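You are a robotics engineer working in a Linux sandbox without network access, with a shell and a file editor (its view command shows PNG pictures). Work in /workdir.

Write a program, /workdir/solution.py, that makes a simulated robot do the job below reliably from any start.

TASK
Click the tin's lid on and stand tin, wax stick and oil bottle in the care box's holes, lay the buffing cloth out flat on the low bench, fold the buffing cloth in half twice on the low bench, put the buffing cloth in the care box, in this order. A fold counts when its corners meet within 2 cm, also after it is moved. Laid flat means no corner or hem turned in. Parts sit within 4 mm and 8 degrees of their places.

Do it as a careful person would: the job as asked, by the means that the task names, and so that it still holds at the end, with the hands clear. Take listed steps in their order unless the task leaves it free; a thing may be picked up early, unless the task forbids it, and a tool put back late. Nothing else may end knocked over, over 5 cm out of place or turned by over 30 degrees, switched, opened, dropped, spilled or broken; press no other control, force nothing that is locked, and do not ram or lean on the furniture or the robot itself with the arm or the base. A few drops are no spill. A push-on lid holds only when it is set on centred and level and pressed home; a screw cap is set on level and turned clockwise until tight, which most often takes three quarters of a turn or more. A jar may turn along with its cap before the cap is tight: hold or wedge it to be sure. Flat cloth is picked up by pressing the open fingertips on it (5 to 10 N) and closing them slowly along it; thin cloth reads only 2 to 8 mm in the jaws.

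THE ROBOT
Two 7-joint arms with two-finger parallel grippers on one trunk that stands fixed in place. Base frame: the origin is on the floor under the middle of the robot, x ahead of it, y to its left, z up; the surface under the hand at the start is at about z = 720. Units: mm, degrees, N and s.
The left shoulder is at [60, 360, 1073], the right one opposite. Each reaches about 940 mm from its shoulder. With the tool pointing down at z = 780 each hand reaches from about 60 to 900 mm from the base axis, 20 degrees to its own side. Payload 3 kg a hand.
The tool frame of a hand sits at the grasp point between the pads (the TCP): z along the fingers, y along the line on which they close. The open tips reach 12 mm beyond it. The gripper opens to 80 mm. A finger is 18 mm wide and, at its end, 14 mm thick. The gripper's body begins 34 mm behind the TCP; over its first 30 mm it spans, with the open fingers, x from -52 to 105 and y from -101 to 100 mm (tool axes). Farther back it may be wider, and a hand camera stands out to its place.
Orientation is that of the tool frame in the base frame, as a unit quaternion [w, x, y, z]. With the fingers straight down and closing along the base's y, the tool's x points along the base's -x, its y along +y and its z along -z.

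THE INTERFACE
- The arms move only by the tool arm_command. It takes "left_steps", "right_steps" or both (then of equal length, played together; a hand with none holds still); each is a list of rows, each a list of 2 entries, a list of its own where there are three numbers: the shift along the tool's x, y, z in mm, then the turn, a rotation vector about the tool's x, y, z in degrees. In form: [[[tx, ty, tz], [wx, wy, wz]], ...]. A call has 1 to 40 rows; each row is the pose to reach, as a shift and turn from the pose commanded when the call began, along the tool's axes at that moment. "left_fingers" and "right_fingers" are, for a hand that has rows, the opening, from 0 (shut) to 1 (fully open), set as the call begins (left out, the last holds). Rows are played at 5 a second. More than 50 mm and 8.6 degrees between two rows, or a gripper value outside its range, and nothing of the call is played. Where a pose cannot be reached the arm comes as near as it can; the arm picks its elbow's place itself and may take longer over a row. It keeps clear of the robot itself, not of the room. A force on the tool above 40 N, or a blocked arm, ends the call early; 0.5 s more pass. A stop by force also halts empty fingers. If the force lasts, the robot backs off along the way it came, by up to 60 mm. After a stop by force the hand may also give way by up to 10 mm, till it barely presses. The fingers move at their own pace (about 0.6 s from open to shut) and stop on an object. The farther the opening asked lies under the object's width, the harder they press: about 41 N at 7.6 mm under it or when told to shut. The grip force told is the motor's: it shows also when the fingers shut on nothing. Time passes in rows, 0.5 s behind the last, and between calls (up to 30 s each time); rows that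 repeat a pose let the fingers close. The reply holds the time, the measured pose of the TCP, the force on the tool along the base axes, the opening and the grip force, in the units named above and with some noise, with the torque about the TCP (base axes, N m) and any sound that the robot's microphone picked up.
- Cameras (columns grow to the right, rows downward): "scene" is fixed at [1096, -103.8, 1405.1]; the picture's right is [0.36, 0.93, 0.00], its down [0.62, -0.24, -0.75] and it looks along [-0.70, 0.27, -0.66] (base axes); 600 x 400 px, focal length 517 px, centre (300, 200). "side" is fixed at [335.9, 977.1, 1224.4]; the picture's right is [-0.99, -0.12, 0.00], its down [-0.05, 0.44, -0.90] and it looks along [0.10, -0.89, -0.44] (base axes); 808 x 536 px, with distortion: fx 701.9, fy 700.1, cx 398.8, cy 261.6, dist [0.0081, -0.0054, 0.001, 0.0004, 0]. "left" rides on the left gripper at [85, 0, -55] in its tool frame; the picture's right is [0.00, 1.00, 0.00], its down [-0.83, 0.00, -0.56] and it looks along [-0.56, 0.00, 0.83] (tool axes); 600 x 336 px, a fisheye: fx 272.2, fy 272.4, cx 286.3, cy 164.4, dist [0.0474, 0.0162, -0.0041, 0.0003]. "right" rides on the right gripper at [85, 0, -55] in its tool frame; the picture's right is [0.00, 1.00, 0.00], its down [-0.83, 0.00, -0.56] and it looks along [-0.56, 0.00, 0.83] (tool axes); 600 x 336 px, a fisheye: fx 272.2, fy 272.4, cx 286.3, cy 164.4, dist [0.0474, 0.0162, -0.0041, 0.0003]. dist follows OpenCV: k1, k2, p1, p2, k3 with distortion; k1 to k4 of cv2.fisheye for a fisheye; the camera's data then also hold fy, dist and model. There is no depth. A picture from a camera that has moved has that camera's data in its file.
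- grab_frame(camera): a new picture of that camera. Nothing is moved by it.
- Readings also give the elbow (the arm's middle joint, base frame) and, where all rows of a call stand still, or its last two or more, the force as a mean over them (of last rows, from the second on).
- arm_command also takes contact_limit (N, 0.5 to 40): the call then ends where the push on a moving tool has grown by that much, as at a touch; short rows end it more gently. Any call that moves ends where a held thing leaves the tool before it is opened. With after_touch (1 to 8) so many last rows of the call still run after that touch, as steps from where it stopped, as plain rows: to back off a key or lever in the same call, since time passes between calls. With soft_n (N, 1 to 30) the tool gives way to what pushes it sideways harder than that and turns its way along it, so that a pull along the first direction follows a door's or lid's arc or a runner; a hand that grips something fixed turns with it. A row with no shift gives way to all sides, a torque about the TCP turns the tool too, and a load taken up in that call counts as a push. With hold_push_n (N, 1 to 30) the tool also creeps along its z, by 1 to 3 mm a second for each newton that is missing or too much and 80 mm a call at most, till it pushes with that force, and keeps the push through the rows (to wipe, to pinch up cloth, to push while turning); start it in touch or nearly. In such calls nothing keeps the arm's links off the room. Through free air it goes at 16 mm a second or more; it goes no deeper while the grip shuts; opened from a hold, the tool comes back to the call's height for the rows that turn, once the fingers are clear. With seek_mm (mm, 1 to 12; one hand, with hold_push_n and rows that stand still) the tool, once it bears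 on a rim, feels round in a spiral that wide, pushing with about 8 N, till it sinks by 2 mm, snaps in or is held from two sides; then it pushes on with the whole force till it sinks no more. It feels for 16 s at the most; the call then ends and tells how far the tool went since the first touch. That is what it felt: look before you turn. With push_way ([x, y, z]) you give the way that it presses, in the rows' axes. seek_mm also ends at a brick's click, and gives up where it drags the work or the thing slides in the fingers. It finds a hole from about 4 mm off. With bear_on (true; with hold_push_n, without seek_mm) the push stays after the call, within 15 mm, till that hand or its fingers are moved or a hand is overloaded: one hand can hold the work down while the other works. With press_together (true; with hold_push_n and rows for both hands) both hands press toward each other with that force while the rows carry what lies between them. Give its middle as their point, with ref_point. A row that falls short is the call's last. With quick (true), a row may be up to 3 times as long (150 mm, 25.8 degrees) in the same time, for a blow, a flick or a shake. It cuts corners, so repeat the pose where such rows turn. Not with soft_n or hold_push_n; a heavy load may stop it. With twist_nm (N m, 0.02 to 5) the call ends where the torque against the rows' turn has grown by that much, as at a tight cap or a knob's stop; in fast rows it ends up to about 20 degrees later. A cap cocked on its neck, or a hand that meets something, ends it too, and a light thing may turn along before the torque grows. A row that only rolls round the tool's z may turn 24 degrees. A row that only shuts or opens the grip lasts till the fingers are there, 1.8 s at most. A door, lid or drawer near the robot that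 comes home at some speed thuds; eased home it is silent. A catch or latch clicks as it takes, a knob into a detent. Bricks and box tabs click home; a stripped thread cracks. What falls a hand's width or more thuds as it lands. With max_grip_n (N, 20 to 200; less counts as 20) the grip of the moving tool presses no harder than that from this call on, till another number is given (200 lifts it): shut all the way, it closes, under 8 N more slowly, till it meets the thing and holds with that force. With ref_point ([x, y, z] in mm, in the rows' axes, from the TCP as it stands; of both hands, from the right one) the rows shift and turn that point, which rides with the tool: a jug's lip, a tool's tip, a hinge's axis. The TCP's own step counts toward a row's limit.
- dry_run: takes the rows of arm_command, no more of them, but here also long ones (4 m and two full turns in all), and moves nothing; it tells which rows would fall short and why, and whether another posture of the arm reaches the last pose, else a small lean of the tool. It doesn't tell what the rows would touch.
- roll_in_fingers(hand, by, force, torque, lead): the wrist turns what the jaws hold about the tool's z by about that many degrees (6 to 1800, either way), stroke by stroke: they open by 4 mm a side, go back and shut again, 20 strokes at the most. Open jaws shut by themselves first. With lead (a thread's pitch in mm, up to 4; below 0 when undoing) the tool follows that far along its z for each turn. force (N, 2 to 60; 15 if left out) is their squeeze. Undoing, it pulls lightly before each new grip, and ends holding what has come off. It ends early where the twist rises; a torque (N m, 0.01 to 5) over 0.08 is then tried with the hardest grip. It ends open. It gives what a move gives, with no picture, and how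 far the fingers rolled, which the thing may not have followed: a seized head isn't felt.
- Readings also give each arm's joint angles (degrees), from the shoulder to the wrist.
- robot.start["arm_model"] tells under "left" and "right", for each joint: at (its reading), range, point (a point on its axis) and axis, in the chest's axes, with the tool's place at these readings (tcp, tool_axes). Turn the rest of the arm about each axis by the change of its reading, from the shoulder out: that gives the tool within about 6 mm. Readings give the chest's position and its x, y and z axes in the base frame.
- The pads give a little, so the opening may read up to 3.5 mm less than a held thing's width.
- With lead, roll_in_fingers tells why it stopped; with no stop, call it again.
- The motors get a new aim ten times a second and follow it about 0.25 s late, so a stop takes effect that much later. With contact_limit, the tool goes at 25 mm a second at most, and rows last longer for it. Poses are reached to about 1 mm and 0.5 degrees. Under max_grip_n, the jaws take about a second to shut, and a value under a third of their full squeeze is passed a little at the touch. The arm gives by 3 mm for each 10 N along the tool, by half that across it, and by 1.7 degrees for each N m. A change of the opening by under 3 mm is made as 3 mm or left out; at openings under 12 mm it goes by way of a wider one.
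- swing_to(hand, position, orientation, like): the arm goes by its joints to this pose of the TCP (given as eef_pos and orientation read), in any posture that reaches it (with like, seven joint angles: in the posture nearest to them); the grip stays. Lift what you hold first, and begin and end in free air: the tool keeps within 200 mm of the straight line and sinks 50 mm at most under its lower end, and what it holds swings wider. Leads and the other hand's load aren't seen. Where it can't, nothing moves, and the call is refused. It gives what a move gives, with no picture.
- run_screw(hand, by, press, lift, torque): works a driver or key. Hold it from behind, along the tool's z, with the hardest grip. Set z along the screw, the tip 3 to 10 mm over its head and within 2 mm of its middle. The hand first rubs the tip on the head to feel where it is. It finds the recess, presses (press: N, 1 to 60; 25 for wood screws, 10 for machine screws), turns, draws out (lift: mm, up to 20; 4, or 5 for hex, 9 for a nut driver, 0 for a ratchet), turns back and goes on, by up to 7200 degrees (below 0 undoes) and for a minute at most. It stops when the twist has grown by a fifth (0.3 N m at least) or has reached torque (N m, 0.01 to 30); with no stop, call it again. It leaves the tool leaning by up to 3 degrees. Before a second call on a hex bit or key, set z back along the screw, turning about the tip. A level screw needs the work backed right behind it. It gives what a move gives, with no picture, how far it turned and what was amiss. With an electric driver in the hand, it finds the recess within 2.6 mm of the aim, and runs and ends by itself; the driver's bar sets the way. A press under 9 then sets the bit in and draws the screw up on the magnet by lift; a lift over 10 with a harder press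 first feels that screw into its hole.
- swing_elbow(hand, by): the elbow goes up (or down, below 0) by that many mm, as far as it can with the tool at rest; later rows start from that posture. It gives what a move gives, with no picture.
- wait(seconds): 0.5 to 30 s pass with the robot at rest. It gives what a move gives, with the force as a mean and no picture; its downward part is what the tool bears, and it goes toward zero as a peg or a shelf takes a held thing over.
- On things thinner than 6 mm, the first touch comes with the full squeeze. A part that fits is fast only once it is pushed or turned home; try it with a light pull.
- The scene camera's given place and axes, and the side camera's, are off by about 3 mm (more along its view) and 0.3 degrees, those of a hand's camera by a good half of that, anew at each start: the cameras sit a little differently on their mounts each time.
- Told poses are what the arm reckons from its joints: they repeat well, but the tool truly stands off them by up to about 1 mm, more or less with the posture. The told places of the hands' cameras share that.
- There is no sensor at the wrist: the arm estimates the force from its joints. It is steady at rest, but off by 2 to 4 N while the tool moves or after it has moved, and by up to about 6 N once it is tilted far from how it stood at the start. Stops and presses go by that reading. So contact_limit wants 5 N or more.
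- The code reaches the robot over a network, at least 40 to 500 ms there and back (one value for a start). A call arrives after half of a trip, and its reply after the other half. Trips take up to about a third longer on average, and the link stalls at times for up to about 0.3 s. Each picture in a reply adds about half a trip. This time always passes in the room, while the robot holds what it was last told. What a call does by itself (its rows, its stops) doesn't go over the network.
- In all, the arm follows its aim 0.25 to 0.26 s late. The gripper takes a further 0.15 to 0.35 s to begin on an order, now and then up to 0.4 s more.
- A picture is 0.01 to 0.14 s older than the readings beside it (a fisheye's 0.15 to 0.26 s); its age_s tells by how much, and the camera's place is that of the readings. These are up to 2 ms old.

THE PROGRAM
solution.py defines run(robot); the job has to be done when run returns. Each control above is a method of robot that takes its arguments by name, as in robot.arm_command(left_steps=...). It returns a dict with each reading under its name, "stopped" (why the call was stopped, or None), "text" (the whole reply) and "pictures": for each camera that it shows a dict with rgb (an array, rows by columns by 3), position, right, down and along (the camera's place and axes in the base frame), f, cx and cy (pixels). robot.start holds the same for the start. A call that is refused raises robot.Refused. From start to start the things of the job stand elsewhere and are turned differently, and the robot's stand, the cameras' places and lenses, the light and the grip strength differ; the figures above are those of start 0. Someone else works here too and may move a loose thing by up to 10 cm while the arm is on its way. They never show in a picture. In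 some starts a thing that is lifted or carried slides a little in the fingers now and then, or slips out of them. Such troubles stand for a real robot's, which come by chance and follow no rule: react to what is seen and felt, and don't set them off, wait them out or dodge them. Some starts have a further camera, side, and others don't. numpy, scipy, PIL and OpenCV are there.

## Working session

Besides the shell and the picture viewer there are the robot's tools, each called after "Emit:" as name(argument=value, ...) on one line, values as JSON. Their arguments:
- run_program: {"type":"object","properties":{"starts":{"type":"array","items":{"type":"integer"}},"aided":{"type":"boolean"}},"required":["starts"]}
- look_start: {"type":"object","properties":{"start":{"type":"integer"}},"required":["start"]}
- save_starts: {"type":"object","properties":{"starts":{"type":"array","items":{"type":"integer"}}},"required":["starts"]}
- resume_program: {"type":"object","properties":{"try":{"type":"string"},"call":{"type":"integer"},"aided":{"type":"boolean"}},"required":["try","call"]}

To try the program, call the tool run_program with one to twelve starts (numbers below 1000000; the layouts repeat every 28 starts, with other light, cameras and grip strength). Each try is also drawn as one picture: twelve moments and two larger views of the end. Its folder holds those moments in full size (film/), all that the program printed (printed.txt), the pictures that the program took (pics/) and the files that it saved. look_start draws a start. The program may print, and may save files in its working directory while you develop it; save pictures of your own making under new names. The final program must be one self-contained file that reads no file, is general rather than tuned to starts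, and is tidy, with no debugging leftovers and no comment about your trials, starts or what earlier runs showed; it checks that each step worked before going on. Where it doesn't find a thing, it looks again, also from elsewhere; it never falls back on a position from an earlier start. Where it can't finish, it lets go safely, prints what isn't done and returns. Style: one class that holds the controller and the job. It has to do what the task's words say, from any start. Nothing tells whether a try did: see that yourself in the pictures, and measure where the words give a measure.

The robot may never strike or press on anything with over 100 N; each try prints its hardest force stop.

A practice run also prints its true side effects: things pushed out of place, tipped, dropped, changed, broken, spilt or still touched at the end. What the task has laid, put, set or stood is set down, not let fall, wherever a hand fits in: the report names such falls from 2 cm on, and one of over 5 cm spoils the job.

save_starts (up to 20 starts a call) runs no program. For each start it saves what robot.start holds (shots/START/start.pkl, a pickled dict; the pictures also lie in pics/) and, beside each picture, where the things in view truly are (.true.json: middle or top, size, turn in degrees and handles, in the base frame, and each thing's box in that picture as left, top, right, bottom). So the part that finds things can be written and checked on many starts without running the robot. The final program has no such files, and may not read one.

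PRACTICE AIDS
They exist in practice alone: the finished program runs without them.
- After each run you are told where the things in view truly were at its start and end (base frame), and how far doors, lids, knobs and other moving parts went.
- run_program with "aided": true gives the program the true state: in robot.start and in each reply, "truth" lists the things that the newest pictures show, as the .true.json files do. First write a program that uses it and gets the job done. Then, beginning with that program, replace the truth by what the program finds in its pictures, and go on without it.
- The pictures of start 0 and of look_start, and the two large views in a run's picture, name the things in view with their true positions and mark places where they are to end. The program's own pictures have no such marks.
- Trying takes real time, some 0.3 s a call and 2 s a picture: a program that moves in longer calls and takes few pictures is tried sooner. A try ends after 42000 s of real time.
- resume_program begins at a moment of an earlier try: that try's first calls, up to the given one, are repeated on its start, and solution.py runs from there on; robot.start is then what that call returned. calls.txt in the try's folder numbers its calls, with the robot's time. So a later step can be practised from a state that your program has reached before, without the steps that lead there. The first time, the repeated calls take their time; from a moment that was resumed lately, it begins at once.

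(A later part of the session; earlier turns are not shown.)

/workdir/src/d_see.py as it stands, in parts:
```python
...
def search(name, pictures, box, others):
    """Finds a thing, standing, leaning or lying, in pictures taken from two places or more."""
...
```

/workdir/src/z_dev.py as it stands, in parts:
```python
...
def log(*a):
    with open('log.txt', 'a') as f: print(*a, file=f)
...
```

View /workdir/dev/m.png

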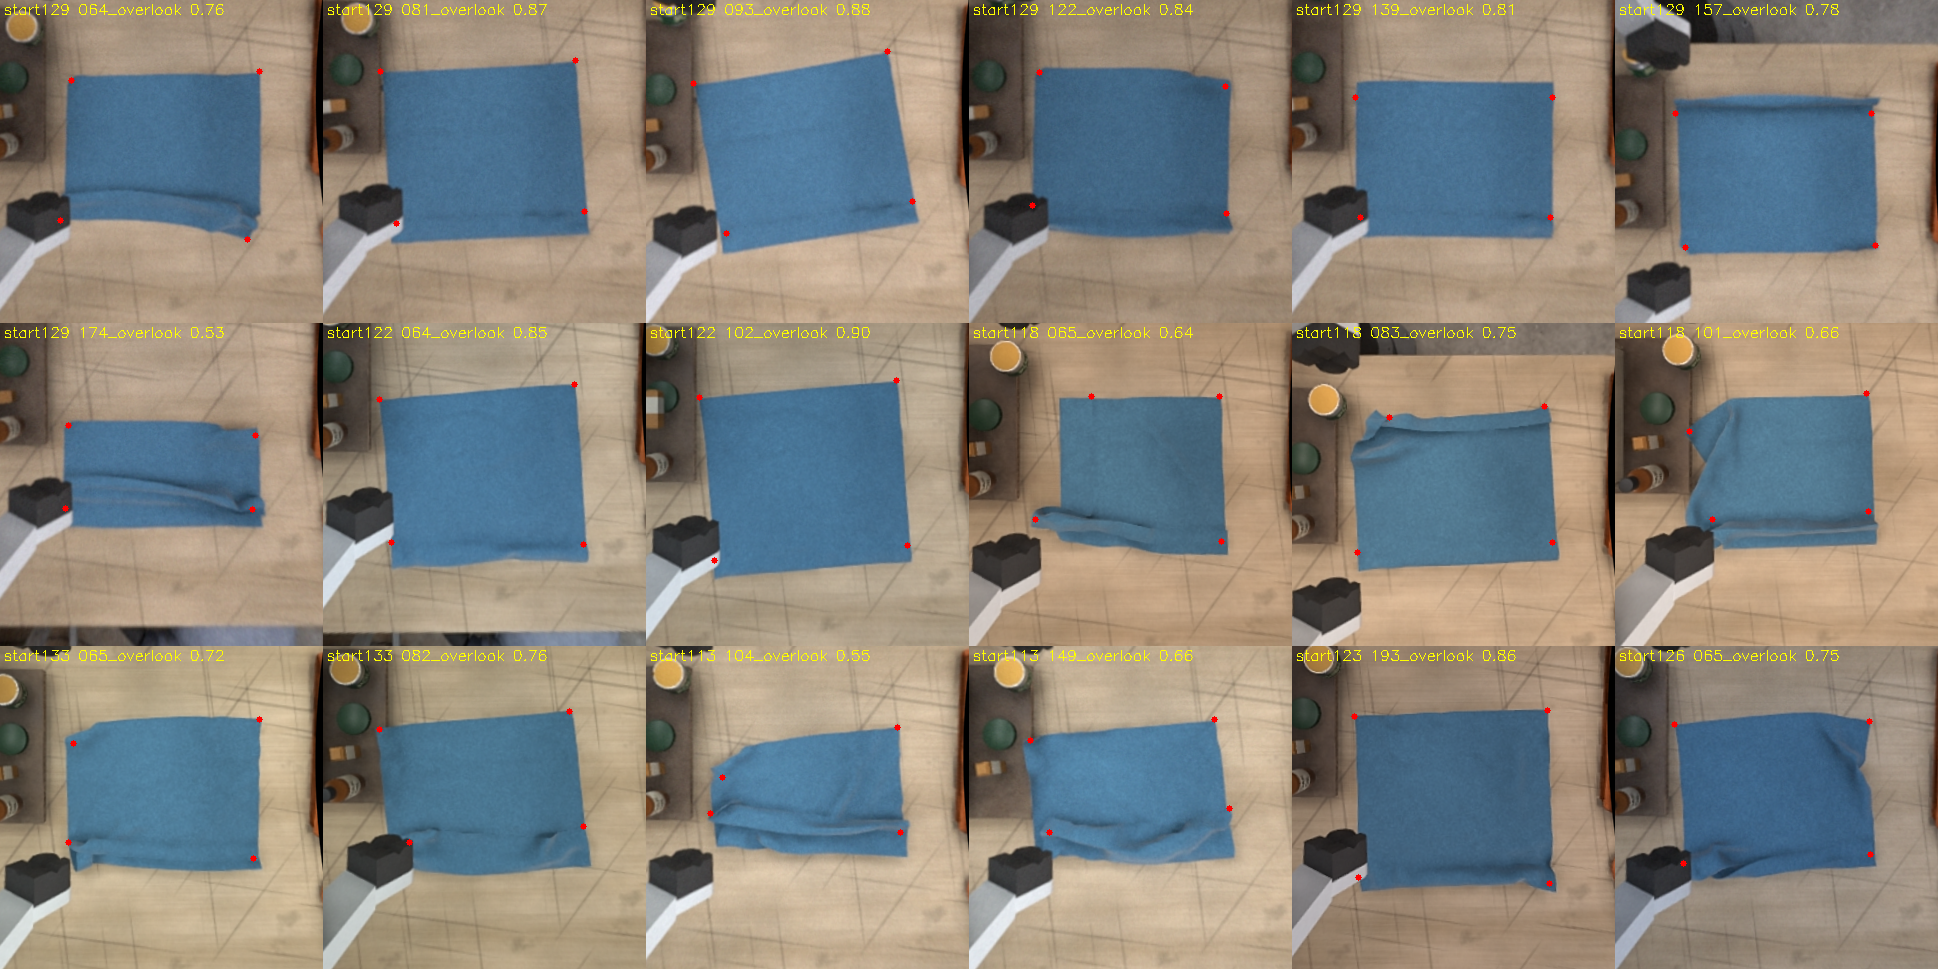

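```bash
cd /workdir; cat > dev/presses.py <<'E'
import re,glob,numpy as np,sys
rows=[]
for f in sorted(glob.glob('runs/0[01][0-9]_start*/log.txt')):
    L=[l for l in open(f) if re.match(r'  #\d+ l t=',l)]
    P=lambda l:dict(p=np.array(re.search(r'at \[([^\]]*)\]',l).group(1).split(),float),e=np.array(re.search(r'err \[([^\]]*)\]',l).group(1).split(),float),F=np.array(re.search(r'F \[([^\]]*)\]',l).group(1).split(),float),J=eval(re.search(r'J (\[[^\]]*\])',l).group(1)))
    for i,l in enumerate(L[:-2]):
        if 'n=6 hold_p' in l:
            a=P(l); r=np.hypot(a['p'][0]-60,a['p'][1]-360)
            if a['p'][2]>738: continue
            lift=P(L[i+2])['e'][2] if 'n=2 hold_p' in L[i+1] and 'hold_p' not in L[i+2] else np.nan
            rows.append((r,a['J'][3],a['J'][4],a['J'][5],a['J'][2],a['F'][2],P(L[i+1])['F'][2],lift,'STOP' if '(left hand)' in l else '',f[5:17],a['p'][2]))
rows.sort()
for r in rows:
    if r[0]<470: print('r %.0f J4 %d J5 %d J6 %d J3 %d F %.0f %.0f lift %.1f %s %s z %.0f'%r)
print(len(rows), sum(r[8]=='STOP' for r in rows if r[0]>=470))
E
python dev/presses.py; cat src/c_geom2.py | head -60
```

```text
r 347 J4 160 J5 -4 J6 -4 J3 -1 F 0 22 lift -2.0 STOP 014_start129 z 735
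r 348 J4 152 J5 -72 J6 7 J3 16 F 7 8 lift -2.3  014_start123 z 736
r 354 J4 155 J5 -54 J6 1 J3 2 F 7 8 lift -2.1  014_start117 z 737
r 358 J4 156 J5 -40 J6 -1 J3 0 F 17 21 lift -1.7  014_start122 z 735
r 361 J4 154 J5 45 J6 1 J3 -1 F 4 -3 lift nan  014_start120 z 734
r 365 J4 155 J5 36 J6 0 J3 0 F 6 -3 lift nan  014_start121 z 735
r 366 J4 153 J5 -53 J6 3 J3 5 F 7 9 lift -1.3  014_start123 z 738
r 369 J4 152 J5 -54 J6 3 J3 6 F 9 7 lift -2.6  014_start113 z 737
r 373 J4 154 J5 -39 J6 1 J3 2 F -1 3 lift nan STOP 014_start122 z 735
r 375 J4 153 J5 37 J6 2 J3 -2 F 1 6 lift nan STOP 014_start121 z 735
r 377 J4 152 J5 45 J6 3 J3 -5 F 2 4 lift nan  014_start120 z 734
r 379 J4 152 J5 45 J6 3 J3 -5 F 13 2 lift nan STOP 014_start121 z 735
r 381 J4 154 J5 1 J6 1 J3 -1 F 7 8 lift -3.9  014_start129 z 735
r 382 J4 154 J5 17 J6 1 J3 0 F 1 4 lift nan STOP 014_start126 z 735
r 383 J4 154 J5 -14 J6 1 J3 0 F 22 7 lift nan  014_start112 z 734
r 383 J4 154 J5 -4 J6 0 J3 0 F 0 5 lift nan STOP 014_start129 z 735
r 396 J4 148 J5 -52 J6 8 J3 14 F 8 8 lift -1.9  014_start123 z 737
r 399 J4 149 J5 41 J6 6 J3 -8 F 9 8 lift -2.4  014_start118 z 735
r 405 J4 150 J5 26 J6 5 J3 -4 F 6 7 lift -3.4  014_start133 z 737
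r 406 J4 149 J5 -31 J6 6 J3 7 F 7 8 lift -2.3  014_start117 z 738
r 420 J4 148 J5 1 J6 5 J3 0 F 5 26 lift nan  014_start126 z 734
r 423 J4 143 J5 -55 J6 15 J3 23 F 7 8 lift -3.1  014_start125 z 737
r 425 J4 147 J5 14 J6 5 J3 -3 F 4 4 lift -3.6  014_start126 z 734
r 428 J4 147 J5 6 J6 6 J3 -1 F 8 9 lift -4.2  014_start133 z 736
r 428 J4 147 J5 13 J6 7 J3 -2 F 8 9 lift -2.6  014_start121 z 738
r 430 J4 146 J5 -4 J6 6 J3 1 F 8 8 lift -3.8  014_start122 z 738
r 433 J4 144 J5 -26 J6 8 J3 7 F 5 6 lift nan  014_start122 z 734
r 434 J4 145 J5 -2 J6 7 J3 0 F 5 4 lift nan  014_start129 z 734
r 439 J4 144 J5 20 J6 7 J3 -6 F 4 6 lift -4.1  014_start120 z 734
r 441 J4 144 J5 -2 J6 7 J3 0 F 3 8 lift -2.9  014_start112 z 735
r 441 J4 142 J5 39 J6 11 J3 -14 F 3 14 lift -2.4  014_start118 z 734
r 441 J4 144 J5 13 J6 8 J3 -4 F 8 10 lift -3.2  014_start118 z 738
r 444 J4 142 J5 32 J6 10 J3 -10 F 8 4 lift -2.7  014_start118 z 734
r 444 J4 144 J5 -13 J6 8 J3 4 F 6 11 lift -3.1  014_start122 z 735
r 445 J4 143 J5 12 J6 8 J3 -4 F 18 15 lift -3.0  014_start133 z 734
r 449 J4 141 J5 -31 J6 10 J3 10 F 8 12 lift -3.8  014_start113 z 733
r 450 J4 142 J5 14 J6 8 J3 -5 F 9 20 lift -3.3  014_start133 z 734
r 455 J4 141 J5 25 J6 10 J3 -8 F 8 12 lift -3.1  014_start121 z 735
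r 456 J4 140 J5 31 J6 11 J3 -11 F 12 13 lift -4.1  014_start120 z 734
r 456 J4 140 J5 35 J6 12 J3 -13 F 2 8 lift -5.4  014_start121 z 735
r 459 J4 140 J5 -15 J6 10 J3 5 F 7 7 lift -3.7  014_start112 z 734
r 460 J4 141 J5 -3 J6 9 J3 1 F 4 8 lift -3.6  014_start129 z 734
r 465 J4 140 J5 0 J6 10 J3 0 F 11 4 lift -4.9  014_start129 z 734
r 466 J4 140 J5 8 J6 10 J3 -3 F 7 9 lift -2.5  014_start118 z 738
66 0


def twist(hand, position, axes):
    """Splits a tool's turn into its lean (a rotation vector) and its camera's azimuth, unwound as the wrist needs."""
    normal = np.cross(-UP, axes[:, 2])
    lean = normal / max(np.linalg.norm(normal), 1e-9) * np.degrees(np.arccos(np.clip(-axes[2, 2], -1, 1)))
    side = azimuth(Rotation.from_rotvec(-lean, degrees=True).apply(axes[:, 0]))
    middle = wrist_middle(hand, position)
    return lean, middle + wrap(side - middle)


def wrist_middle(hand, position):
    """The camera's azimuth with the last joint in the middle of its range."""
    return azimuth(position[:2] - SHOULDER[hand]) + (135 if hand == 'left' else 225)


def extension(hand, pose):
    """How far the wrist stands from the shoulder; the arm works well from about 230 to 710 mm."""
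    back = pose[0] - 207 * pose[1][:, 2] - at(SHOULDER[hand], 1073)
    along = back @ pose[1][:, 2]
    return np.hypot(along, np.linalg.norm(back - along * pose[1][:, 2]) - 88)


def at_ease(hand, pose):
    return 230 < extension(hand, pose) < 712 and abs(twist(hand, *pose)[1] - wrist_middle(hand, pose[0])) < 150


def rows_needed(hand, start, end, step, pace):
    (lean0, side0), (lean1, side1) = twist(hand, *start), twist(hand, *end)
    degrees = np.linalg.norm(lean1 - lean0) + abs(side1 - side0)
    return max(1, int(np.ceil(max(np.linalg.norm(end[0] - start[0]) / step, degrees / pace))))


def between(hand, start, end, count):
    (lean0, side0), (lean1, side1) = twist(hand, *start), twist(hand, *end)
    return [(start[0] + t * (end[0] - start[0]),
             Rotation.from_rotvec(lean0 + t * (lean1 - lean0), degrees=True).as_matrix()
             @ tool(side0 + t * (side1 - side0))) for t in np.arange(1, count + 1) / count]


def raised(pose, by):
    return pose[0] + by * UP, pose[1]


def hand_gap(pose, opening, points):
    """The least distance between some points and the hand, which is taken as a few boxes."""
    half = opening / 2
    boxes = np.array([[(-23, 0, -100), (23, 101, -34)], [(-52, 0, -84), (-22, 17, -44)],
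                      [(72, 0, -85), (112, 22, -47)], [(-55, 0, -280), (55, 55, -100)],
                      [(-9, half, -12), (9, half + 14, 12)], [(-11, half, -34), (11, half + 27, -12)]])
    local = (points - pose[0]) @ pose[1]
    local[:, 1] = abs(local[:, 1])
    beyond = np.maximum(np.maximum(boxes[:, :1] - local, local - boxes[:, 1:]), 0)
    return np.linalg.norm(beyond, axis=2).min()
```

```bash
cd /workdir; cat dev/kin.py; cat dev/fake3.py; cat src/c_geom.py
```

```text
import numpy as np, pickle
from scipy.spatial.transform import Rotation as Rot
d=pickle.load(open('/workdir/shots/0/start.pkl','rb'))
CH=np.array([0,0,1073.0])
DOWN = np.diag([-1.0, 1.0, -1.0])
def rz(d): return Rot.from_euler('z', d, degrees=True).as_matrix()
def ry(d): return Rot.from_euler('y', d, degrees=True).as_matrix()
def rx(d): return Rot.from_euler('x', d, degrees=True).as_matrix()
def rod(a,t):
    K=np.array([[0,-a[2],a[1]],[a[2],0,-a[0]],[-a[1],a[0],0]]); return np.eye(3)+np.sin(t)*K+(1-np.cos(t))*K@K
class Arm:
    def __init__(s,h):
        m=d['arm_model'][h]; s.q0=np.array(m['at']); s.lim=np.array(m['range']); s.P=np.array(m['point']); s.A=np.array(m['axis']); s.A/=np.linalg.norm(s.A,axis=1)[:,None]
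        s.tcp=np.array(m['tcp']); s.R0=Rot.from_matrix(np.array(m['tool_axes']).T).as_matrix()
    def fk(s,q):
        R=np.eye(3); t=np.zeros(3); P=[];A=[]
        for i in range(7):
            p=R@s.P[i]+t; a=R@s.A[i]; P.append(p+CH);A.append(a)
            Q=rod(a,np.radians(q[i]-s.q0[i])); R=Q@R; t=Q@(t-p)+p
        return R@s.tcp+t+CH,R@s.R0,np.array(P),np.array(A)
    def ik(s,p,R,q,it=60,w=0.02):
        q=np.array(q,float)
        mid=s.lim.mean(1); half=(s.lim[:,1]-s.lim[:,0])/2
        for k in range(it):
            p0,R0,P,A=s.fk(q)
            e=np.r_[p-p0,200*Rot.from_matrix(R@R0.T).as_rotvec()]
            if k>3 and np.linalg.norm(e)<0.1: break
            J=np.vstack([np.cross(A,p0-P).T,200*A.T])
            u=(q-mid)/half
            W=np.diag(np.clip(1-u**8,0.01,1))
            Ji=W@J.T@np.linalg.inv(J@W@J.T+100*np.eye(6))
            dq=Ji@e+(np.eye(7)-Ji@J)@(-w*u**5)*(k<it-15)
            dq*=min(1,0.2/max(np.abs(dq).max(),1e-9))
            q=np.clip(q+np.degrees(dq),s.lim[:,0],s.lim[:,1])
        p0,R0,P,A=s.fk(q)
        return q,np.linalg.norm(p-p0),np.degrees(Rot.from_matrix(R@R0.T).magnitude())
    def move(s,q,p,R,verbose=True,name=''):
        p=np.array(p,float); p0,R0,_,_=s.fk(q); rv=Rot.from_matrix(R0.T@R).as_rotvec()
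        n=int(max(np.linalg.norm(p-p0)/40,np.degrees(np.linalg.norm(rv))/8))+1; worst=0; zmin=1e9
        for t in np.arange(1,n+1)/n:
            q,e,a=s.ik(p0+(p-p0)*t,R0@Rot.from_rotvec(rv*t).as_matrix(),q,it=25); worst=max(worst,e+a*3); zmin=min(zmin,s.fk(q)[2][3:,2].min())
        P=s.fk(q)[2]
        if verbose: print(name,'q',q.round().astype(int),'err %.1f %.1f worst %.1f'%(e,a,worst),'elbow',P[3].round(),'wrist',P[4].round(),'zmin %.0f'%zmin,'marg %.0f'%min((q-s.lim[:,0]).min(),(s.lim[:,1]-q).min()))
        return q
def frame(z,x):
    z=np.array(z,float); z/=np.linalg.norm(z); x=np.array(x,float); x-=z*(x@z); x/=np.linalg.norm(x)
    return np.column_stack([x,np.cross(z,x),z])
L=Arm('left');Rr=Arm('right')
if __name__=='__main__':
    print(L.fk([4.8, 29.5, 1.3, 139.5, -3.4, 10.8, 9.4])[0], Rr.fk([49.4, 20.5, 5.3, 124.8, -3.3, 34.8, 57.1])[0])
    def hz(az,el=0): return [np.cos(np.radians(az))*np.cos(np.radians(el)),np.sin(np.radians(az))*np.cos(np.radians(el)),np.sin(np.radians(el))]
    for az in (30,45,60,90):
      for nm,x in (('camup',[0,0,1]),('camdown',[0,0,-1])):
        q=Rr.move(Rr.q0,[500,200,1000],frame(hz(az),x),name=f'R az{az} {nm}')
        q=Rr.move(q,[500,200,1450],frame(hz(az),x),name=f'   high')
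    for az in (-10,-45,-60,-90):
      for nm,x in (('camup',[0,0,1]),('camdown',[0,0,-1])):
        q=L.move(L.q0,[600,100,1000],frame(hz(az),x),name=f'L az{az} {nm}')
import sys,os; sys.path[:0]=['/workdir','/workdir/dev']
import numpy as np, cv2, inspect
import fake2; from fake2 import S, NS
def poly(P):
    P=np.array([S.at(p,722) for p in P]); return np.vstack([np.linspace(a,b,int(np.linalg.norm(b-a)/2),endpoint=False) for a,b in zip(P,np.roll(P,-1,0))])
def install(f):
    bx,by=f.box.middle[:2]; f.cl=poly([(bx-70,by+400),(bx-90,by+520),(bx+50,by+560),(bx+90,by+380)])
    S.cloth_outline=lambda p,m,*a,**k:f.cl
    J=S.CareBoxJob
    if not hasattr(J,'o'): J.o={k:getattr(J,k) for k in ('let_go','picture','smooth')}
    def let_go(job,hands,*a_,**k):
        who=inspect.stack()[1].function; who=inspect.stack()[2].function if who=='lay_doubled' else who
        l,r=job.aim['left'][0][:2],job.aim['right'][0][:2]; X=np.array([1.,0]); Y=np.array([0,1.])
        if who=='take_next_corner': u=S.unit(l-r); f.cl=poly([r,l,r+240*u+240*np.array([u[1],-u[0]])])
        if who=='lay_outward': x=job.near_end(400)[0]+20; f.cl=poly([(x,r[1]-10),(x,r[1]+335),(r[0],r[1]+335),(r[0],r[1]-10)])
        if who=="lay_inward": a=r-(10,14); f.cl=poly([a,a+350*Y,a+320*X+350*Y,a+320*X])
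        if who=='fold_once': a=r-(14,10); f.cl=poly([a,a+175*Y,a+175*Y+350*X,a+350*X])
        if who=='fold_again': a=r-(10,14); f.cl=poly([a,a+175*Y,a+175*X+175*Y,a+175*X])
        if os.environ.get('VERB'): print('  ',who,(r-(bx,by)).round(),(l-(bx,by)).round())
        return J.o['let_go'](job,hands,*a_,**k)
    J.let_go=let_go
    def smooth(job,c):
        J.o['smooth'](job,c); a=job.aim['right'][0][:2]-(14,13); X=np.array([1.,0]); Y=np.array([0,1.]); f.cl=poly([a,a+350*Y,a+350*X+350*Y,a+350*X])
        if os.environ.get('VERB'): print('   smooth',(a-(bx,by)).round())
    J.smooth=smooth
    def picture(job,hand):
        p,a=job.pose(hand); return {'position':p+a@S.CAMERA_AT}
    J.picture=picture
    S.lowest_sight=lambda p:S.unit(f.c['left'][0]+(30,-20,-410)-p['position'])
if __name__=='__main__':
    os.chdir(os.environ.get('T','/workdir/dev/tmp'))
    for n in map(int,sys.argv[1:]):
        open('log.txt','w').close(); f=fake2.Fake(n); install(f); S.run(f); os.rename('log.txt',f'log{n}.txt')
        print(n,f.box.middle,'t %.0f'%f.t,{k:(o.middle-f.box.middle).round().astype(int).tolist() for k,o in f.obj.items()},'dry fails',open(f'log{n}.txt').read().count('FAIL'))
        os.system(f'grep -B1 -A0 ERROR log{n}.txt | cut -c1-200|head -8; grep -A12 FATAL log{n}.txt|head -14')


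def unit(v):
    return np.asarray(v, float) / np.linalg.norm(v)


def turn(axis, degrees):
    return Rotation.from_rotvec(unit(axis) * degrees, degrees=True).as_matrix()


def heading(degrees):
    return np.array([np.cos(np.radians(degrees)), np.sin(np.radians(degrees)), 0.0])


def azimuth(v):
    return np.degrees(np.arctan2(v[1], v[0]))


def wrap(degrees, period=360):
    return (degrees + period / 2) % period - period / 2


def angle_between(a, b):
    return np.degrees(Rotation.from_matrix(a.T @ b).magnitude())


def at(xy, z):
    return np.array([xy[0], xy[1], z], float)


def tool(camera_side, lean=0.0, toward=None):
    """Fingers down with the camera toward an azimuth; the tips then lean toward another (default: the same)."""
    down = np.column_stack([heading(camera_side), heading(camera_side - 90), -UP])
    return turn(heading((camera_side if toward is None else toward) - 90), lean) @ down


def project(picture, points):
    """Pixels (column, row) of points in a hand camera's fisheye picture."""
    axes = np.array([picture['right'], picture['down'], picture['along']], np.float32)
    c = (points - picture['position']).astype(np.float32) @ axes.T
    r = np.hypot(c[..., 0], c[..., 1]) + 1e-6
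    t = np.arctan2(r, c[..., 2])
    k1, k2, k3, k4 = (float(k) for k in picture['dist'])
    t2 = t * t
    s = t * (1 + t2 * (k1 + t2 * (k2 + t2 * (k3 + t2 * k4)))) / r
    return np.stack([picture['cx'] + picture['f'] * c[..., 0] * s, picture['cy'] + picture['fy'] * c[..., 1] * s], -1)


def sample(image, pixels):
    return cv2.remap(image, pixels.astype(np.float32), None, cv2.INTER_LINEAR)


def grid(low, high, z, step):
    """Points of a level plane; rows run along x and columns along y."""
    x, y = np.meshgrid(np.arange(low[0], high[0], step), np.arange(low[1], high[1], step), indexing='ij')
    return np.stack([x, y, np.full(x.shape, float(z))], -1)
```

```bash
cd /workdir; cat src/g_rigid.py; cat dev/c2.py
```

```text
    # ---------------------------------------------------------------- finding the box and the things

    def in_box(self, x, y, z):
        return self.box.middle + self.box.axes @ (x, y, z)

    def seat(self, name):
        return self.in_box(*HOLES[name][:2], FLOOR + height(name) / 2)

    def in_hole(self, name, pose):
        return name in HOLES and tilt(pose) < 1 and np.linalg.norm(pose.middle - self.seat(name)) < 5

    def find_box(self):
        """Finds the box, and how far the left camera sits off its told place; tells whether the box has been moved."""
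        self.park('right')
        old = self.box
        stowed = [name for name, pose in self.things.items() if self.in_hole(name, pose)]
        for target in (old.middle + (30, 80, 0) if old else (540, 60), (540, -120), (560, 240), (660, 60), (440, 0)):
            box = spot_box(self.overlook(at(target, INSERT), 440, 180))
            if not box:
                continue
            if self.bench is None:
                self.bench = at(box.middle, BENCH)
            over = box.middle + box.axes @ (5, 116, INSERT + 150 + (60 if self.load else 0))
            box, error, contrast = fit_box([self.look('left', (over, tool(side))) for side in (235, 145, 55)], box)
            log('box', box.middle.round(1), round(azimuth(box.axes[:, 0]), 1), 'camera', error.round(1), 'contrast %.2f' % contrast)  #D
            if contrast > 0.4:
                self.box = box
                self.camera_error['left'] += error
                self.things.update({name: SimpleNamespace(middle=self.seat(name), axes=box.axes) for name in stowed})
                return old is None or np.linalg.norm(box.middle - old.middle) > 5
        raise RuntimeError('the care box was not found')

    def confirm_box(self, picture):
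        box, _, contrast = fit_box([picture], self.box)
        shift = box.middle + 116 * box.axes[:, 1] - self.in_box(0, 116, 0)
        log('    box check', shift.round(1), 'contrast %.2f' % contrast)  #D
        if contrast < 0.3 or np.linalg.norm(shift) > 5:
            raise RuntimeError('the box has been moved')

    def survey(self, names, around=None):
        """Looks for things from three sides: all over the board and the bench, or close round a point."""
        self.rise('left', 880)
        self.unwind('left')
        if around is None:
            views = [(self.in_box(-20, 200, BOARD), 320, 90, 30), (self.in_box(0, 200, BOARD), 320, 180, 30),
                     (self.in_box(50, 150, BOARD), 430, 180, 0)]
        else:
            views = [(around, 260, 80, 15), (around, 260, 190, 15), (around, 280, 135, -10),
                     (around, 300, 180, 35), (around, 300, 120, 35)]
        poses = [pose for pose in (self.viewpoint(*view) for view in views) if at_ease('left', pose)][:3]
        pictures = [self.look('left', pose) for pose in poses if self.can_follow('left', [pose])][::-1]
        for name in names:
            self.things.pop(name, None)
        for name in sorted(names, key=list(PROFILES).index):
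            pose = search(name, pictures, self.box, self.things) if len(pictures) > 1 else None
            dev_thing(self, name, pose, 'survey')  #D
            if pose and pose.match > (0.5 if name == 'lid' else 0.08):
                self.things[name] = pose

    def find(self, name):
        """Makes sure that a thing's place is known; unless it stands upright, it is looked at from close by."""
        for around in (None, self.in_box(-60, 330, BOARD), self.in_box(200, 200, BOARD), self.in_box(0, 0, BOARD)):
            if name not in self.things:
                self.survey([name], around)
        if name in self.things and tilt(self.things[name]) > 1:
            self.survey([name], self.things[name].middle)
        if name not in self.things:
            raise RuntimeError(f'the {name} was not found')
        return self.things[name]

    def confirm(self, name, picture):
        """Refits a thing in a close picture, and tells how far it moved; forgets it if it is no longer there."""
        old = self.things.pop(name)
        middle, spread = old.middle, np.array([4, 4, 0, 0, 0, 8])
        if tilt(old) < 1:
            middle = at(middle, terrain(self.box, outside(name, old)).max() + height(name) / 2)
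        above = RIM - 4 if self.in_hole(name, old) else 0
        pose = climb(matcher(name, [picture], 4, self.things, above=above), middle, old.axes, spread)
        pose = climb(matcher(name, [picture], 1.5, self.things, above=above), pose.middle, pose.axes, spread / 4, 8, 30)
        dev_thing(self, name, pose, 'confirm')  #D
        if pose.match < (0.6 if name == 'lid' else 0.15):
            raise RuntimeError(f'the {name} is no longer in its place')
        self.things[name] = pose
        return np.linalg.norm(pose.middle - old.middle)

    def obstacles(self, name, pose, ground):
        """Points of what stands round a pose, but for the named thing and the ground that it rests on."""
        points = grid(pose[0] - 250, pose[0] + 250, 0, 3).reshape(-1, 3)
        points[:, 2] = terrain(self.box, points)
        level = points[:, 2] <= ground + 1
        points[level & (np.linalg.norm(points[:, :2] - pose[0][:2], axis=1) < 75), 2] -= 10
        keep = ~level | (np.arange(len(points)) % 7 == 0)
        return np.vstack([points[keep]] + [outside(other, p) for other, p in self.things.items() if other != name])

    def choose(self, hand, name, poses, width, ground, before=(), enough=8):
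        """Of some poses, the first that is clear enough of all else and in reach; failing that, the clearest."""
        gaps = [min(hand_gap(pose, width, self.obstacles(name, pose, ground)), enough) for pose in poses]
        order = [k for k in np.argsort(np.negative(gaps), kind='stable') if gaps[k] > 0.5 and at_ease(hand, poses[k])]
        for k in order[:10]:
            if self.can_follow(hand, [*before, raised(poses[k], 100), poses[k]]):
                log('   chose', k, 'gap %.1f' % gaps[k], 'side %.0f' % twist(hand, *poses[k])[1])  #D
                return poses[k]
        return None

    # ---------------------------------------------------------------- picking and placing

    def grip_poses(self, name, lean=0):
        """Ways to take a thing: from above if it stands, else across it with the hand leaning toward its top."""
        thing = self.things[name]
        axis = thing.axes[:, 2]
        if tilt(thing) < 1:
            point = thing.middle + (GRIP_HEIGHT[name] - height(name) / 2) * UP
            sides = np.arange(45, 300, 15.0) if name != 'stick' else azimuth(thing.axes[:, 0]) + np.arange(0, 360, 90)
            return [(point, tool(side)) for side in sorted(sides, key=lambda side: abs(wrap(side - 165)))]
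        point = thing.middle + axis * (height(name) / 2 - (12 if squat(name) else 18))
        point[2] = max(point[2], outside(name, thing)[:, 2].min() + 14.5 + 9 * np.sin(np.radians(lean)))
        return [(point, tool(azimuth(axis) + flip, lean, azimuth(-axis))) for flip in (0, 180)]

    def ground_under(self, name):
        return terrain(self.box, outside(name, self.things[name])).min()

    def pick(self, hand, name, grip):
        """Takes a thing by the given pose, which follows the thing if a last look shows it a little elsewhere."""
        width = 2 * radius(name)
        self.rise(hand, 865)
        hover = raised(grip, max(outside(name, self.things[name])[:, 2].max() + 45 - grip[0][2], 60))
        self.move({hand: (at(grip[0], max(hover[0][2], 865)), grip[1])}, {hand: hover}, rest=2, fingers={hand: 80})
        old = self.things[name]
        if self.confirm(name, self.picture(hand)) > 12:
            raise RuntimeError(f'the {name} has been moved')
        thing = self.things[name]
        spin = thing.axes @ old.axes.T if name == 'stick' or tilt(thing) > 1 else np.eye(3)
        grip = thing.middle + spin @ (grip[0] - old.middle), spin @ grip[1]
        self.settle(hand, raised(grip, 32), fingers={hand: min(width + 18, 80)})
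        if self.move({hand: grip}, step=8, contact_limit=8):
            self.things.pop(name)
            raise RuntimeError(f'the fingers met something on the way to the {name}')
        self.stay([hand], 3, 0)
        del self.things[name]
        if abs(self.opening(hand) - width + 1) > 5:
            raise RuntimeError(f'the {name} is not in the fingers')
        position, axes = self.pose(hand)
        middle = (thing.middle - position) @ axes * (1, 0, 1)
        self.load = SimpleNamespace(name=name, hand=hand, middle=middle, axes=axes.T @ thing.axes)

    def holding_at(self, middle, axes):
        """The hand's pose, turned as given, that puts the middle of its load at a point."""
        return middle - axes @ self.load.middle, axes

    def carry(self, pose, over=0):
        """Carries the load to a pose, clear of what stands on the way."""
        hand, name = self.load.hand, self.load.name
        start = self.aim[hand]
        way = np.linspace(start[0], pose[0], 20)
        tops = [outside(other, thing)[:, 2].max() for other, thing in self.things.items()
                if np.linalg.norm(way[:, :2] - thing.middle[:2], axis=1).min() < 85]
        z = max(max([RIM, *tops]) + 14 + GRIP_HEIGHT[name], 820, start[0][2] + over)
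        self.move({hand: (at(start[0], z), start[1])}, {hand: (at(pose[0], max(z, pose[0][2])), pose[1])},
                  {hand: pose}, step=30, rest=2)

    def release(self, spare=20):
        hand, self.load = self.load.hand, None
        self.stay([hand], 2, min(self.opening(hand) + spare, 80))
        position, axes = self.aim[hand]
        self.move({hand: (position - 35 * axes[:, 2], axes)}, step=12)

    def set_down(self, pose):
        """Sets the load down at a pose, by touch, and lets go."""
        hand, name = self.load.hand, self.load.name
        self.carry(raised(pose, 15))
        self.move({hand: raised(pose, -12)}, step=4, contact_limit=6)
        position, axes = self.pose(hand)
        self.things[name] = SimpleNamespace(middle=position + axes @ self.load.middle, axes=axes @ self.load.axes)
        self.release()

    def free_spots(self, name):
        """Places on the bench in front of the board that the left hand reaches with ease."""
        spots = [self.in_box(x, y, BENCH) for x in (215, 245, 275) for y in (150, 200, 100, 50, 0, -50)]
        spots = [spot for spot in spots if np.linalg.norm(spot[:2] - SHOULDER['left']) < 775
                 and all(np.linalg.norm(spot[:2] - p.middle[:2]) > 90 for o, p in self.things.items() if o != name)]
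        return sorted(spots, key=lambda spot: np.linalg.norm(spot[:2] - SHOULDER['left']) > 730)

    def resting_poses(self, name, grip, lean, sides):
        """Poses of a hand with this grip that rest the thing on a free spot, leaning as given toward each side."""
        thing = self.things[name]
        axis = thing.axes[:, 2]
        spin = azimuth(axis) if tilt(thing) > 1 else azimuth(grip[1][:, 0])
        tip = turn(heading(spin + 90), lean - tilt(thing))
        lowest = ((outside(name, thing) - grip[0]) @ tip.T)[:, 2].min()
        poses = []
        for spot in self.free_spots(name):
            for side in sides:
                change = turn(UP, side - spin) @ tip
                poses.append((at(spot + change @ (grip[0] - thing.middle), BENCH - lowest), change @ grip[1]))
        return poses

    def stand_up(self, name):
        """Moves a thing to a free spot: upright if a hand can manage that, else lying so that it can next time."""
        slope, width, ground = tilt(self.things[name]), 2 * radius(name) + 18, self.ground_under(name)
        rock = 22 if squat(name) else 0
        if slope < 50:
            ways = [(hand, min(slope, lean), 0, range(55, 415, 45)) for hand in SHOULDER for lean in (30, 15, 0)]
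        else:
            ways = [('left', 24, rock, (55, 40, 70)), ('left', 0, 90, (55,)), ('right', 0, 90, (55, 145, 190))]
        self.unwind('left')
        for hand, lean, end_lean, sides in ways:
            if hand == 'right':
                self.park('left')
            for option in self.grip_poses(name, lean)[:1 if end_lean < 90 < 2 * slope else 6]:
                grip = self.choose(hand, name, [option], width, ground, enough=3)
                rest = grip and self.choose(hand, name, self.resting_poses(name, grip, end_lean, sides), width, BENCH,
                                            [raised(grip, 100)])
                if rest:
                    self.pick(hand, name, grip)
                    self.set_down(rest)
                    if hand == 'right':
                        self.park(hand)
                    return self.survey([name], self.things[name].middle)
        self.things.pop(name)
        raise RuntimeError(f'no hand can get at the {name}')

    def standing(self, name, firmly=False):
        """Has a thing stand upright in the left hand's reach, and if asked wholly on one level, as it must to be pressed on."""
        for _ in range(4):
            thing = self.find(name)
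            ring = thing.middle + (radius(name) - 2) * np.array([heading(a) for a in range(0, 360, 20)])
            handy = at_ease('left', (at(thing.middle, 880), tool(180)))
            if tilt(thing) < 1 and handy and not (firmly and np.ptp(terrain(self.box, ring)) > 0):
                return
            self.stand_up(name)
        raise RuntimeError(f'the {name} does not stand')

    def take(self, name):
        self.unwind('left')
        grip = self.choose('left', name, self.grip_poses(name), 2 * radius(name) + 18, self.ground_under(name))
        if grip is None:
            self.things.pop(name)
            raise RuntimeError(f'the left hand cannot get at the {name}')
        self.pick('left', name, grip)

    def put_aside(self):
        """Sets the load down on a free spot, turned as it is."""
        hand, name = self.load.hand, self.load.name
        axes = self.aim[hand][1]
        lowest = outside(name, SimpleNamespace(middle=0, axes=axes @ self.load.axes))[:, 2].min()
        poses = [self.holding_at(at(spot, BENCH - lowest), axes) for spot in self.free_spots(name)]
        pose = self.choose(hand, name, poses, 2 * radius(name) + 18, BENCH)
        if pose is None:
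            raise RuntimeError(f'there is no free spot for the {name}')
        self.set_down(pose)

    # ---------------------------------------------------------------- lid, tin, wax stick and bottle

    def over_tin(self, axes):
        """The hand's pose, turned as given, with the lid in it home on the tin."""
        rise = height('tin') - height('open tin') / 2 - height('lid') / 2
        return self.holding_at(self.things['open tin'].middle + rise * UP, axes)

    def press_lid(self, home):
        """Sets the lid on, feels for the rim if it sits high, and presses; tells whether it clicked."""
        self.settle('left', raised(home, 16))
        self.sounds = ''
        self.move({'left': raised(home, -6)}, step=3, contact_limit=6)
        log('   lid touch', (self.pose('left')[0] - home[0]).round(1))  #D
        if self.pose('left')[0][2] > home[0][2] + 4:
            self.stay(['left'], 3, hold_push_n=10, seek_mm=4)
            log('   lid seek', (self.pose('left')[0] - home[0]).round(1))  #D
        if 'snap' not in self.sounds and self.pose('left')[0][2] < home[0][2] + 4:
            self.stay(['left'], 8, hold_push_n=30)
            if 'snap' not in self.sounds:
                self.move({'left': raised(self.aim['left'], -16)}, step=1, contact_limit=40)
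        log('   lid pressed', (self.pose('left')[0] - home[0]).round(1), self.sounds)  #D
        return 'snap' in self.sounds

    def close_tin(self):
        """Clicks the lid on, and is left holding the shut tin by it."""
        self.standing('open tin', firmly=True)
        self.standing('lid')
        self.take('lid')
        side = azimuth(self.aim['left'][1][:, 0])
        sides = sorted(np.arange(45, 300, 15.0), key=lambda s: abs(wrap(s - side)))
        home = self.choose('left', 'open tin', [self.over_tin(tool(s)) for s in sides], 70, BOARD)
        if home is None:
            raise RuntimeError('the lid cannot be brought over the tin')
        for shift in (0, 2.5, -2.5):
            self.carry(raised(home, 70))
            if self.confirm('open tin', self.picture('left')) > 12:
                raise RuntimeError('the tin has been moved')
            home = self.over_tin(home[1])
            if self.press_lid((home[0] + shift * home[1][:, 0], home[1])):
                position, axes = self.pose('left')
                self.load.name, self.lid_on = 'tin', True
                self.load.middle = (self.things.pop('open tin').middle + 2 * UP - position) @ axes * (1, 0, 1)
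                self.load.middle[2] = GRIP_HEIGHT['tin'] - height('tin') / 2
                return self.move({'left': raised(self.aim['left'], 30)})
        raise RuntimeError('the lid did not click')

    def stow(self, name):
        """Stands a thing in its hole."""
        if not self.load:
            if self.in_hole(name, self.find(name)):
                return
            self.standing(name)
            self.take(name)
        axes = self.aim['left'][1]
        if name == 'stick':
            spins = wrap(azimuth(self.box.axes[:, 0]) - azimuth((axes @ self.load.axes)[:, 0]) + np.arange(0, 360, 90))
        else:
            spins = np.arange(-180, 180, 6.0)
        poses = [self.holding_at(self.seat(name), turn(UP, spin) @ axes) for spin in sorted(spins, key=abs)]
        home = self.choose('left', name, poses, self.opening('left') + 7, FLOOR, enough=3)
        if home is None:
            raise RuntimeError(f'the {name} cannot be brought over its hole')
        depth = INSERT - FLOOR
        self.carry(raised(home, depth + 30))
        self.confirm_box(self.picture('left'))
        self.settle('left', raised(home, depth + 6))
        self.move({'left': raised(home, -6)}, step=3, contact_limit=6)
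        log('   insert', name, (self.pose('left')[0] - home[0]).round(1))  #D
        if self.pose('left')[0][2] > home[0][2] + 5:
            self.stay(['left'], 3, hold_push_n=8, seek_mm=4)
            log('   seek', name, (self.pose('left')[0] - home[0]).round(1))  #D
        if self.pose('left')[0][2] > home[0][2] + 10:
            raise RuntimeError(f'the {name} did not go into its hole')
        self.things[name] = SimpleNamespace(middle=self.seat(name), axes=self.box.axes)
        self.release(7)
        self.move({'left': raised(home, 70)}, rest=2, fingers={'left': 80})
        self.confirm(name, self.picture('left'))
        if not self.in_hole(name, self.things[name]):
            del self.things[name]
            raise RuntimeError(f'the {name} does not stand in its hole')

def closeups(job, middle, name):
    log('  ==', name)
    for side, slant in ((90, 0), (180, 15)):
        pose = job.viewpoint(at(middle, BENCH), 260, side, slant)
        if at_ease('left', pose): job.look('left', pose)

def orient(corners, stray, name):
    log('  ', name, sides(corners).round(), 'stray %.0f' % stray)
    return corners

def run(robot):
    import os, re
    m = re.search(r'start(\d+)', os.getcwd()); v = int(m.group(1)) if m else int(os.environ.get('V', 0))
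    DEV.w = (40, 50)[v % 2]; DEV.press = (9, 15)[v // 2 % 2]; DEV.wipe = v // 4 % 2; DEV.rounds = 6
    log('variant', {k: x for k, x in vars(DEV).items() if k not in ('truth', 't', 'n')})
    job = CareBoxJob(robot)
    try:
        job.take_stock()
        if not os.environ.get('NORIGID'):
            job.persist(job.close_tin)
            for name in HOLES: job.persist(job.stow, name)
            job.find_box()
    except Exception as e:
        log('FATAL', traceback.format_exc()[-500:])
        job.load = None; job.recover()
    DEV.cloth = 1
    for attempt in range(2):
      try:
        corners = job.flatten()
        log('  == flat'); job.overlook(corners.mean(0) + (30, 0, 0), 330, 180)
        job.fold_once(corners)
        corners = orient(*quad(job.see_cloth()), 'folded')
        closeups(job, corners.mean(0), 'halved')
        job.fold_again(corners)
        corners = orient(*quad(job.see_cloth()), 'folded twice')
        closeups(job, corners.mean(0), 'quartered')
        job.put_in_box(corners)
        log('  == boxed'); job.overlook(job.in_box(20, -40, FLOOR), 250, 180)
        job.overlook(job.in_box(20, 0, FLOOR), 440, 180)
        return
      except Exception as e:
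        log('FATAL', traceback.format_exc()[-400:])
        if job.reading['clock'] > 520: return
        job.drop_cloth()
```

```bash
cd /workdir; grep -n -E "lid touch|lid seek|lid pressed|ERROR|confirm|survey|box " runs/011_start86/log.txt | cut -c1-220 | head -50; grep -h -E "lid touch|lid seek|lid pressed" runs/0{09,11}_start*/log.txt | cut -c1-80 | paste -s -d' ' | sed 's/lid touch/\n&/g'; grep -h "box check" runs/0{09,11}_start*/log.txt | awk '{print $NF}' | sort -n | head -20 | paste -s
```

```text
7:  #5 picture left find_box t[387, 305, 747]/33 l[488, 238, 743]/0 s[545, 238, 768]/0 b[600, 238, 783]/0
9:  #7 picture left find_box t[387, 305, 747]/33 l[488, 238, 743]/0 s[545, 238, 768]/0 b[600, 238, 783]/0
11:  #9 picture left find_box t[387, 305, 747]/33 l[488, 238, 743]/0 s[545, 238, 768]/0 b[600, 238, 783]/0
12:box [499.3  20.5   0. ] -0.1 camera [-0.5  1.3] contrast 0.82
16:  #14 picture left survey t[387, 305, 747]/33 l[488, 238, 743]/0 s[545, 238, 768]/0 b[600, 238, 783]/0
18:  #17 picture left survey t[387, 305, 747]/33 l[488, 238, 743]/0 s[545, 238, 768]/0 b[600, 238, 783]/0
20:  #20 picture left survey t[387, 305, 747]/33 l[488, 238, 743]/0 s[545, 238, 768]/0 b[600, 238, 783]/0
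21:    survey lid [487.5 237.9 742.9] tilt 0 az 3 match 0.87 err [-0.5 -0.1 -0.1] true tilt 0
22:    survey bottle [600.2 237.9 783.8] tilt 0 az 102 match 0.12 err [ 0.2 -0.1  0.8] true tilt 0
23:    survey open tin [385.7 305.8 747.3] tilt 34 az 88 match 0.49 err [-1.3  0.8  0.3] true tilt 33
24:    survey stick [545.1 237.6 768.4] tilt 0 az 8 match 0.18 err [ 0.1 -0.4  0.4] true tilt 0
26:  #23 picture left survey t[387, 305, 747]/33 l[488, 238, 743]/0 s[545, 238, 768]/0 b[600, 238, 783]/0
28:  #26 picture left survey t[387, 305, 747]/33 l[488, 238, 743]/0 s[545, 238, 768]/0 b[600, 238, 783]/0
30:  #29 picture left survey t[387, 305, 747]/33 l[488, 238, 743]/0 s[545, 238, 768]/0 b[600, 238, 783]/0
31:    survey open tin [386.2 305.5 746.3] tilt 34 az 89 match 0.54 err [-0.8  0.5 -0.7] true tilt 33
36:    confirm open tin [386.3 301.9 746.3] tilt 34 az 89 match 0.60 err [-0.7 -3.1 -0.7] true tilt 33
47:  #45 picture left survey t[716, 172, 737]/0 l[488, 238, 743]/0 s[545, 238, 768]/0 b[600, 238, 783]/0
49:  #48 picture left survey t[716, 172, 737]/0 l[488, 238, 743]/0 s[545, 238, 768]/0 b[600, 238, 783]/0
51:  #51 picture left survey t[716, 172, 737]/0 l[488, 238, 743]/0 s[545, 238, 768]/0 b[600, 238, 783]/0
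52:    survey open tin [716.4 171.6 734.9] tilt 0 az -160 match 0.46 err [ 0.4 -0.4 -2.1] true tilt 0
58:    confirm lid [487.7 238.4 743. ] tilt 0 az -0 match 0.94 err [-0.3  0.4  0. ] true tilt 0
66:    confirm open tin [715.7 171.4 737. ] tilt 0 az -147 match 0.41 err [-0.3 -0.6  0. ] true tilt 0
70:   lid touch [0.4 0.3 4.6]
72:   lid seek [ 0.4 -0.3  4. ]
73:   lid pressed [ 0.4 -0.3  4. ] 
76:    confirm open tin [713.4 172.9 737. ] tilt 0 az -155 match 0.40 err [-0.6 -0.1  0. ] true tilt 0
80:   lid touch [ 0.4 -0.1  9.9]
82:   lid seek [ 0.4 -2.1  4.1]
83:   lid pressed [ 0.4 -2.1  4.1] 
86:    confirm open tin [712.1 172.9 737. ] tilt 0 az -156 match 0.46 err [ 0.1 -0.1  0. ] true tilt 0
90:   lid touch [ 0.1 -0.2 11.6]
92:   lid seek [-0.5 -1.1  6.4]
93:   lid pressed [-0.5 -1.1  6.4] 
94:ERROR the lid did not click
103:  #86 picture left find_box t[711, 170, 737]/0 l[448, 134, 956]/0 s[545, 238, 768]/0 b[600, 238, 783]/0
105:  #88 picture left find_box t[711, 170, 737]/0 l[448, 134, 956]/0 s[545, 238, 768]/0 b[600, 238, 783]/0
107:  #90 picture left find_box t[711, 170, 737]/0 l[447, 134, 956]/1 s[545, 238, 768]/0 b[600, 238, 783]/0
108:box [440.5  21.    0. ] -0.4 camera [-0.1  0.5] contrast 0.38
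126:  #98 picture left find_box t[711, 170, 737]/0 l[474, -99, 749]/0 s[545, 238, 768]/0 b[600, 238, 783]/0
128:  #100 picture left find_box t[711, 170, 737]/0 l[474, -99, 749]/0 s[545, 238, 768]/0 b[600, 238, 783]/0
130:  #102 picture left find_box t[711, 170, 737]/0 l[474, -99, 749]/0 s[545, 238, 768]/0 b[600, 238, 783]/0
131:box [499.4  20.5   0. ] -0.1 camera [0.  0.1] contrast 0.82
   
lid touch [0.7 0.3 1.4]    lid pressed [ 2.7 -0.5 -0.3] snap    
lid touch [ 0.7 -0.2  1.4]    lid pressed [ 2.2 -0.7 -0.1] snap    
lid touch [0.1 0.4 1.3]    lid pressed [ 0.8 -0.2 -0.9] snap    
lid touch [ 0.7 -0.8  7. ]    lid seek [ 0.2 -1.   1.3]    lid pressed [ 0.7 -1.1 -0.1] snap    
lid touch [ 0.2 -0.2  1.3]    lid pressed [ 0.9 -0.8 -1. ] snap    
lid touch [-0.1  0.2  1.3]    lid pressed [ 2.4 -1.5 -1.1] snap    
lid touch [ 0.4 -0.4  0.9]    lid pressed [ 1.3 -0.6 -0.7] snap    
lid touch [-0.3  0.   1.5]    lid pressed [ 0.8 -0.4 -0.6] snap    
lid touch [0.3 0.7 1.5]    lid pressed [ 1.6 -0.3 -0.8] snap    
lid touch [-0.4  0.3  1. ]    lid pressed [ 2.2 -1.5 -0.5] snap    
lid touch [-0.2 -0.1  1.3]    lid pressed [ 0.3 -0.6 -0.5] snap    
lid touch [ 0.5 -0.3  1.5]    lid pressed [ 2.3 -1.5 -0.8] snap    
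lid touch [-0.1  0.4  1.3]    lid pressed [ 2.6 -0.9 -0.5] snap    
lid touch [-0.  -0.1  1.1]    lid pressed [ 1.8 -0.8 -0.3] snap    
lid touch [0.4 0.3 4.6]    lid seek [ 0.4 -0.3  4. ]    lid pressed [ 0.4 -0.3  4. ]     
lid touch [ 0.4 -0.1  9.9]    lid seek [ 0.4 -2.1  4.1]    lid pressed [ 0.4 -2.1  4.1]     
lid touch [ 0.1 -0.2 11.6]    lid seek [-0.5 -1.1  6.4]    lid pressed [-0.5 -1.1  6.4]     
lid touch [-0.3 -0.   1.6]    lid pressed [ 0.  -0.4  0.2] snap    
lid touch [-0.1 -0.4  1.2]    lid pressed [ 2.6 -1.5 -0.4] snap    
lid touch [ 0.  -0.3  1.4]    lid pressed [ 0.6 -0.6 -0.9] snap    
lid touch [ 0.3 -0.6  7.5]    lid seek [-0.1 -0.3  0.6]    lid pressed [ 1.9 -1.7 -1. ] snap    
lid touch [0.3 0.3 7.9]    lid seek [ 1.  -0.   1.3]    lid pressed [ 1.8 -0.3  0.2] snap    
lid touch [-0.3  0.   7. ]    lid seek [-1.7  1.5  0.4]    lid pressed [-1.6  1.4 -1.2] snap    
lid touch [0.1 0.7 1.2]    lid pressed [ 1.9 -0.2 -0.2] snap    
lid touch [-0.2 -0.1  1.5]    lid pressed [ 0.3 -1.1 -0.6] snap    
lid touch [-0.4 -0.9  1.4]    lid pressed [ 1.6 -1.9 -1. ] snap
0.18	0.27	0.35	0.39	0.43	0.44	0.48	0.51	0.52	0.52	0.52	0.53	0.53	0.54	0.54	0.55	0.55	0.55	0.56	0.58
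```

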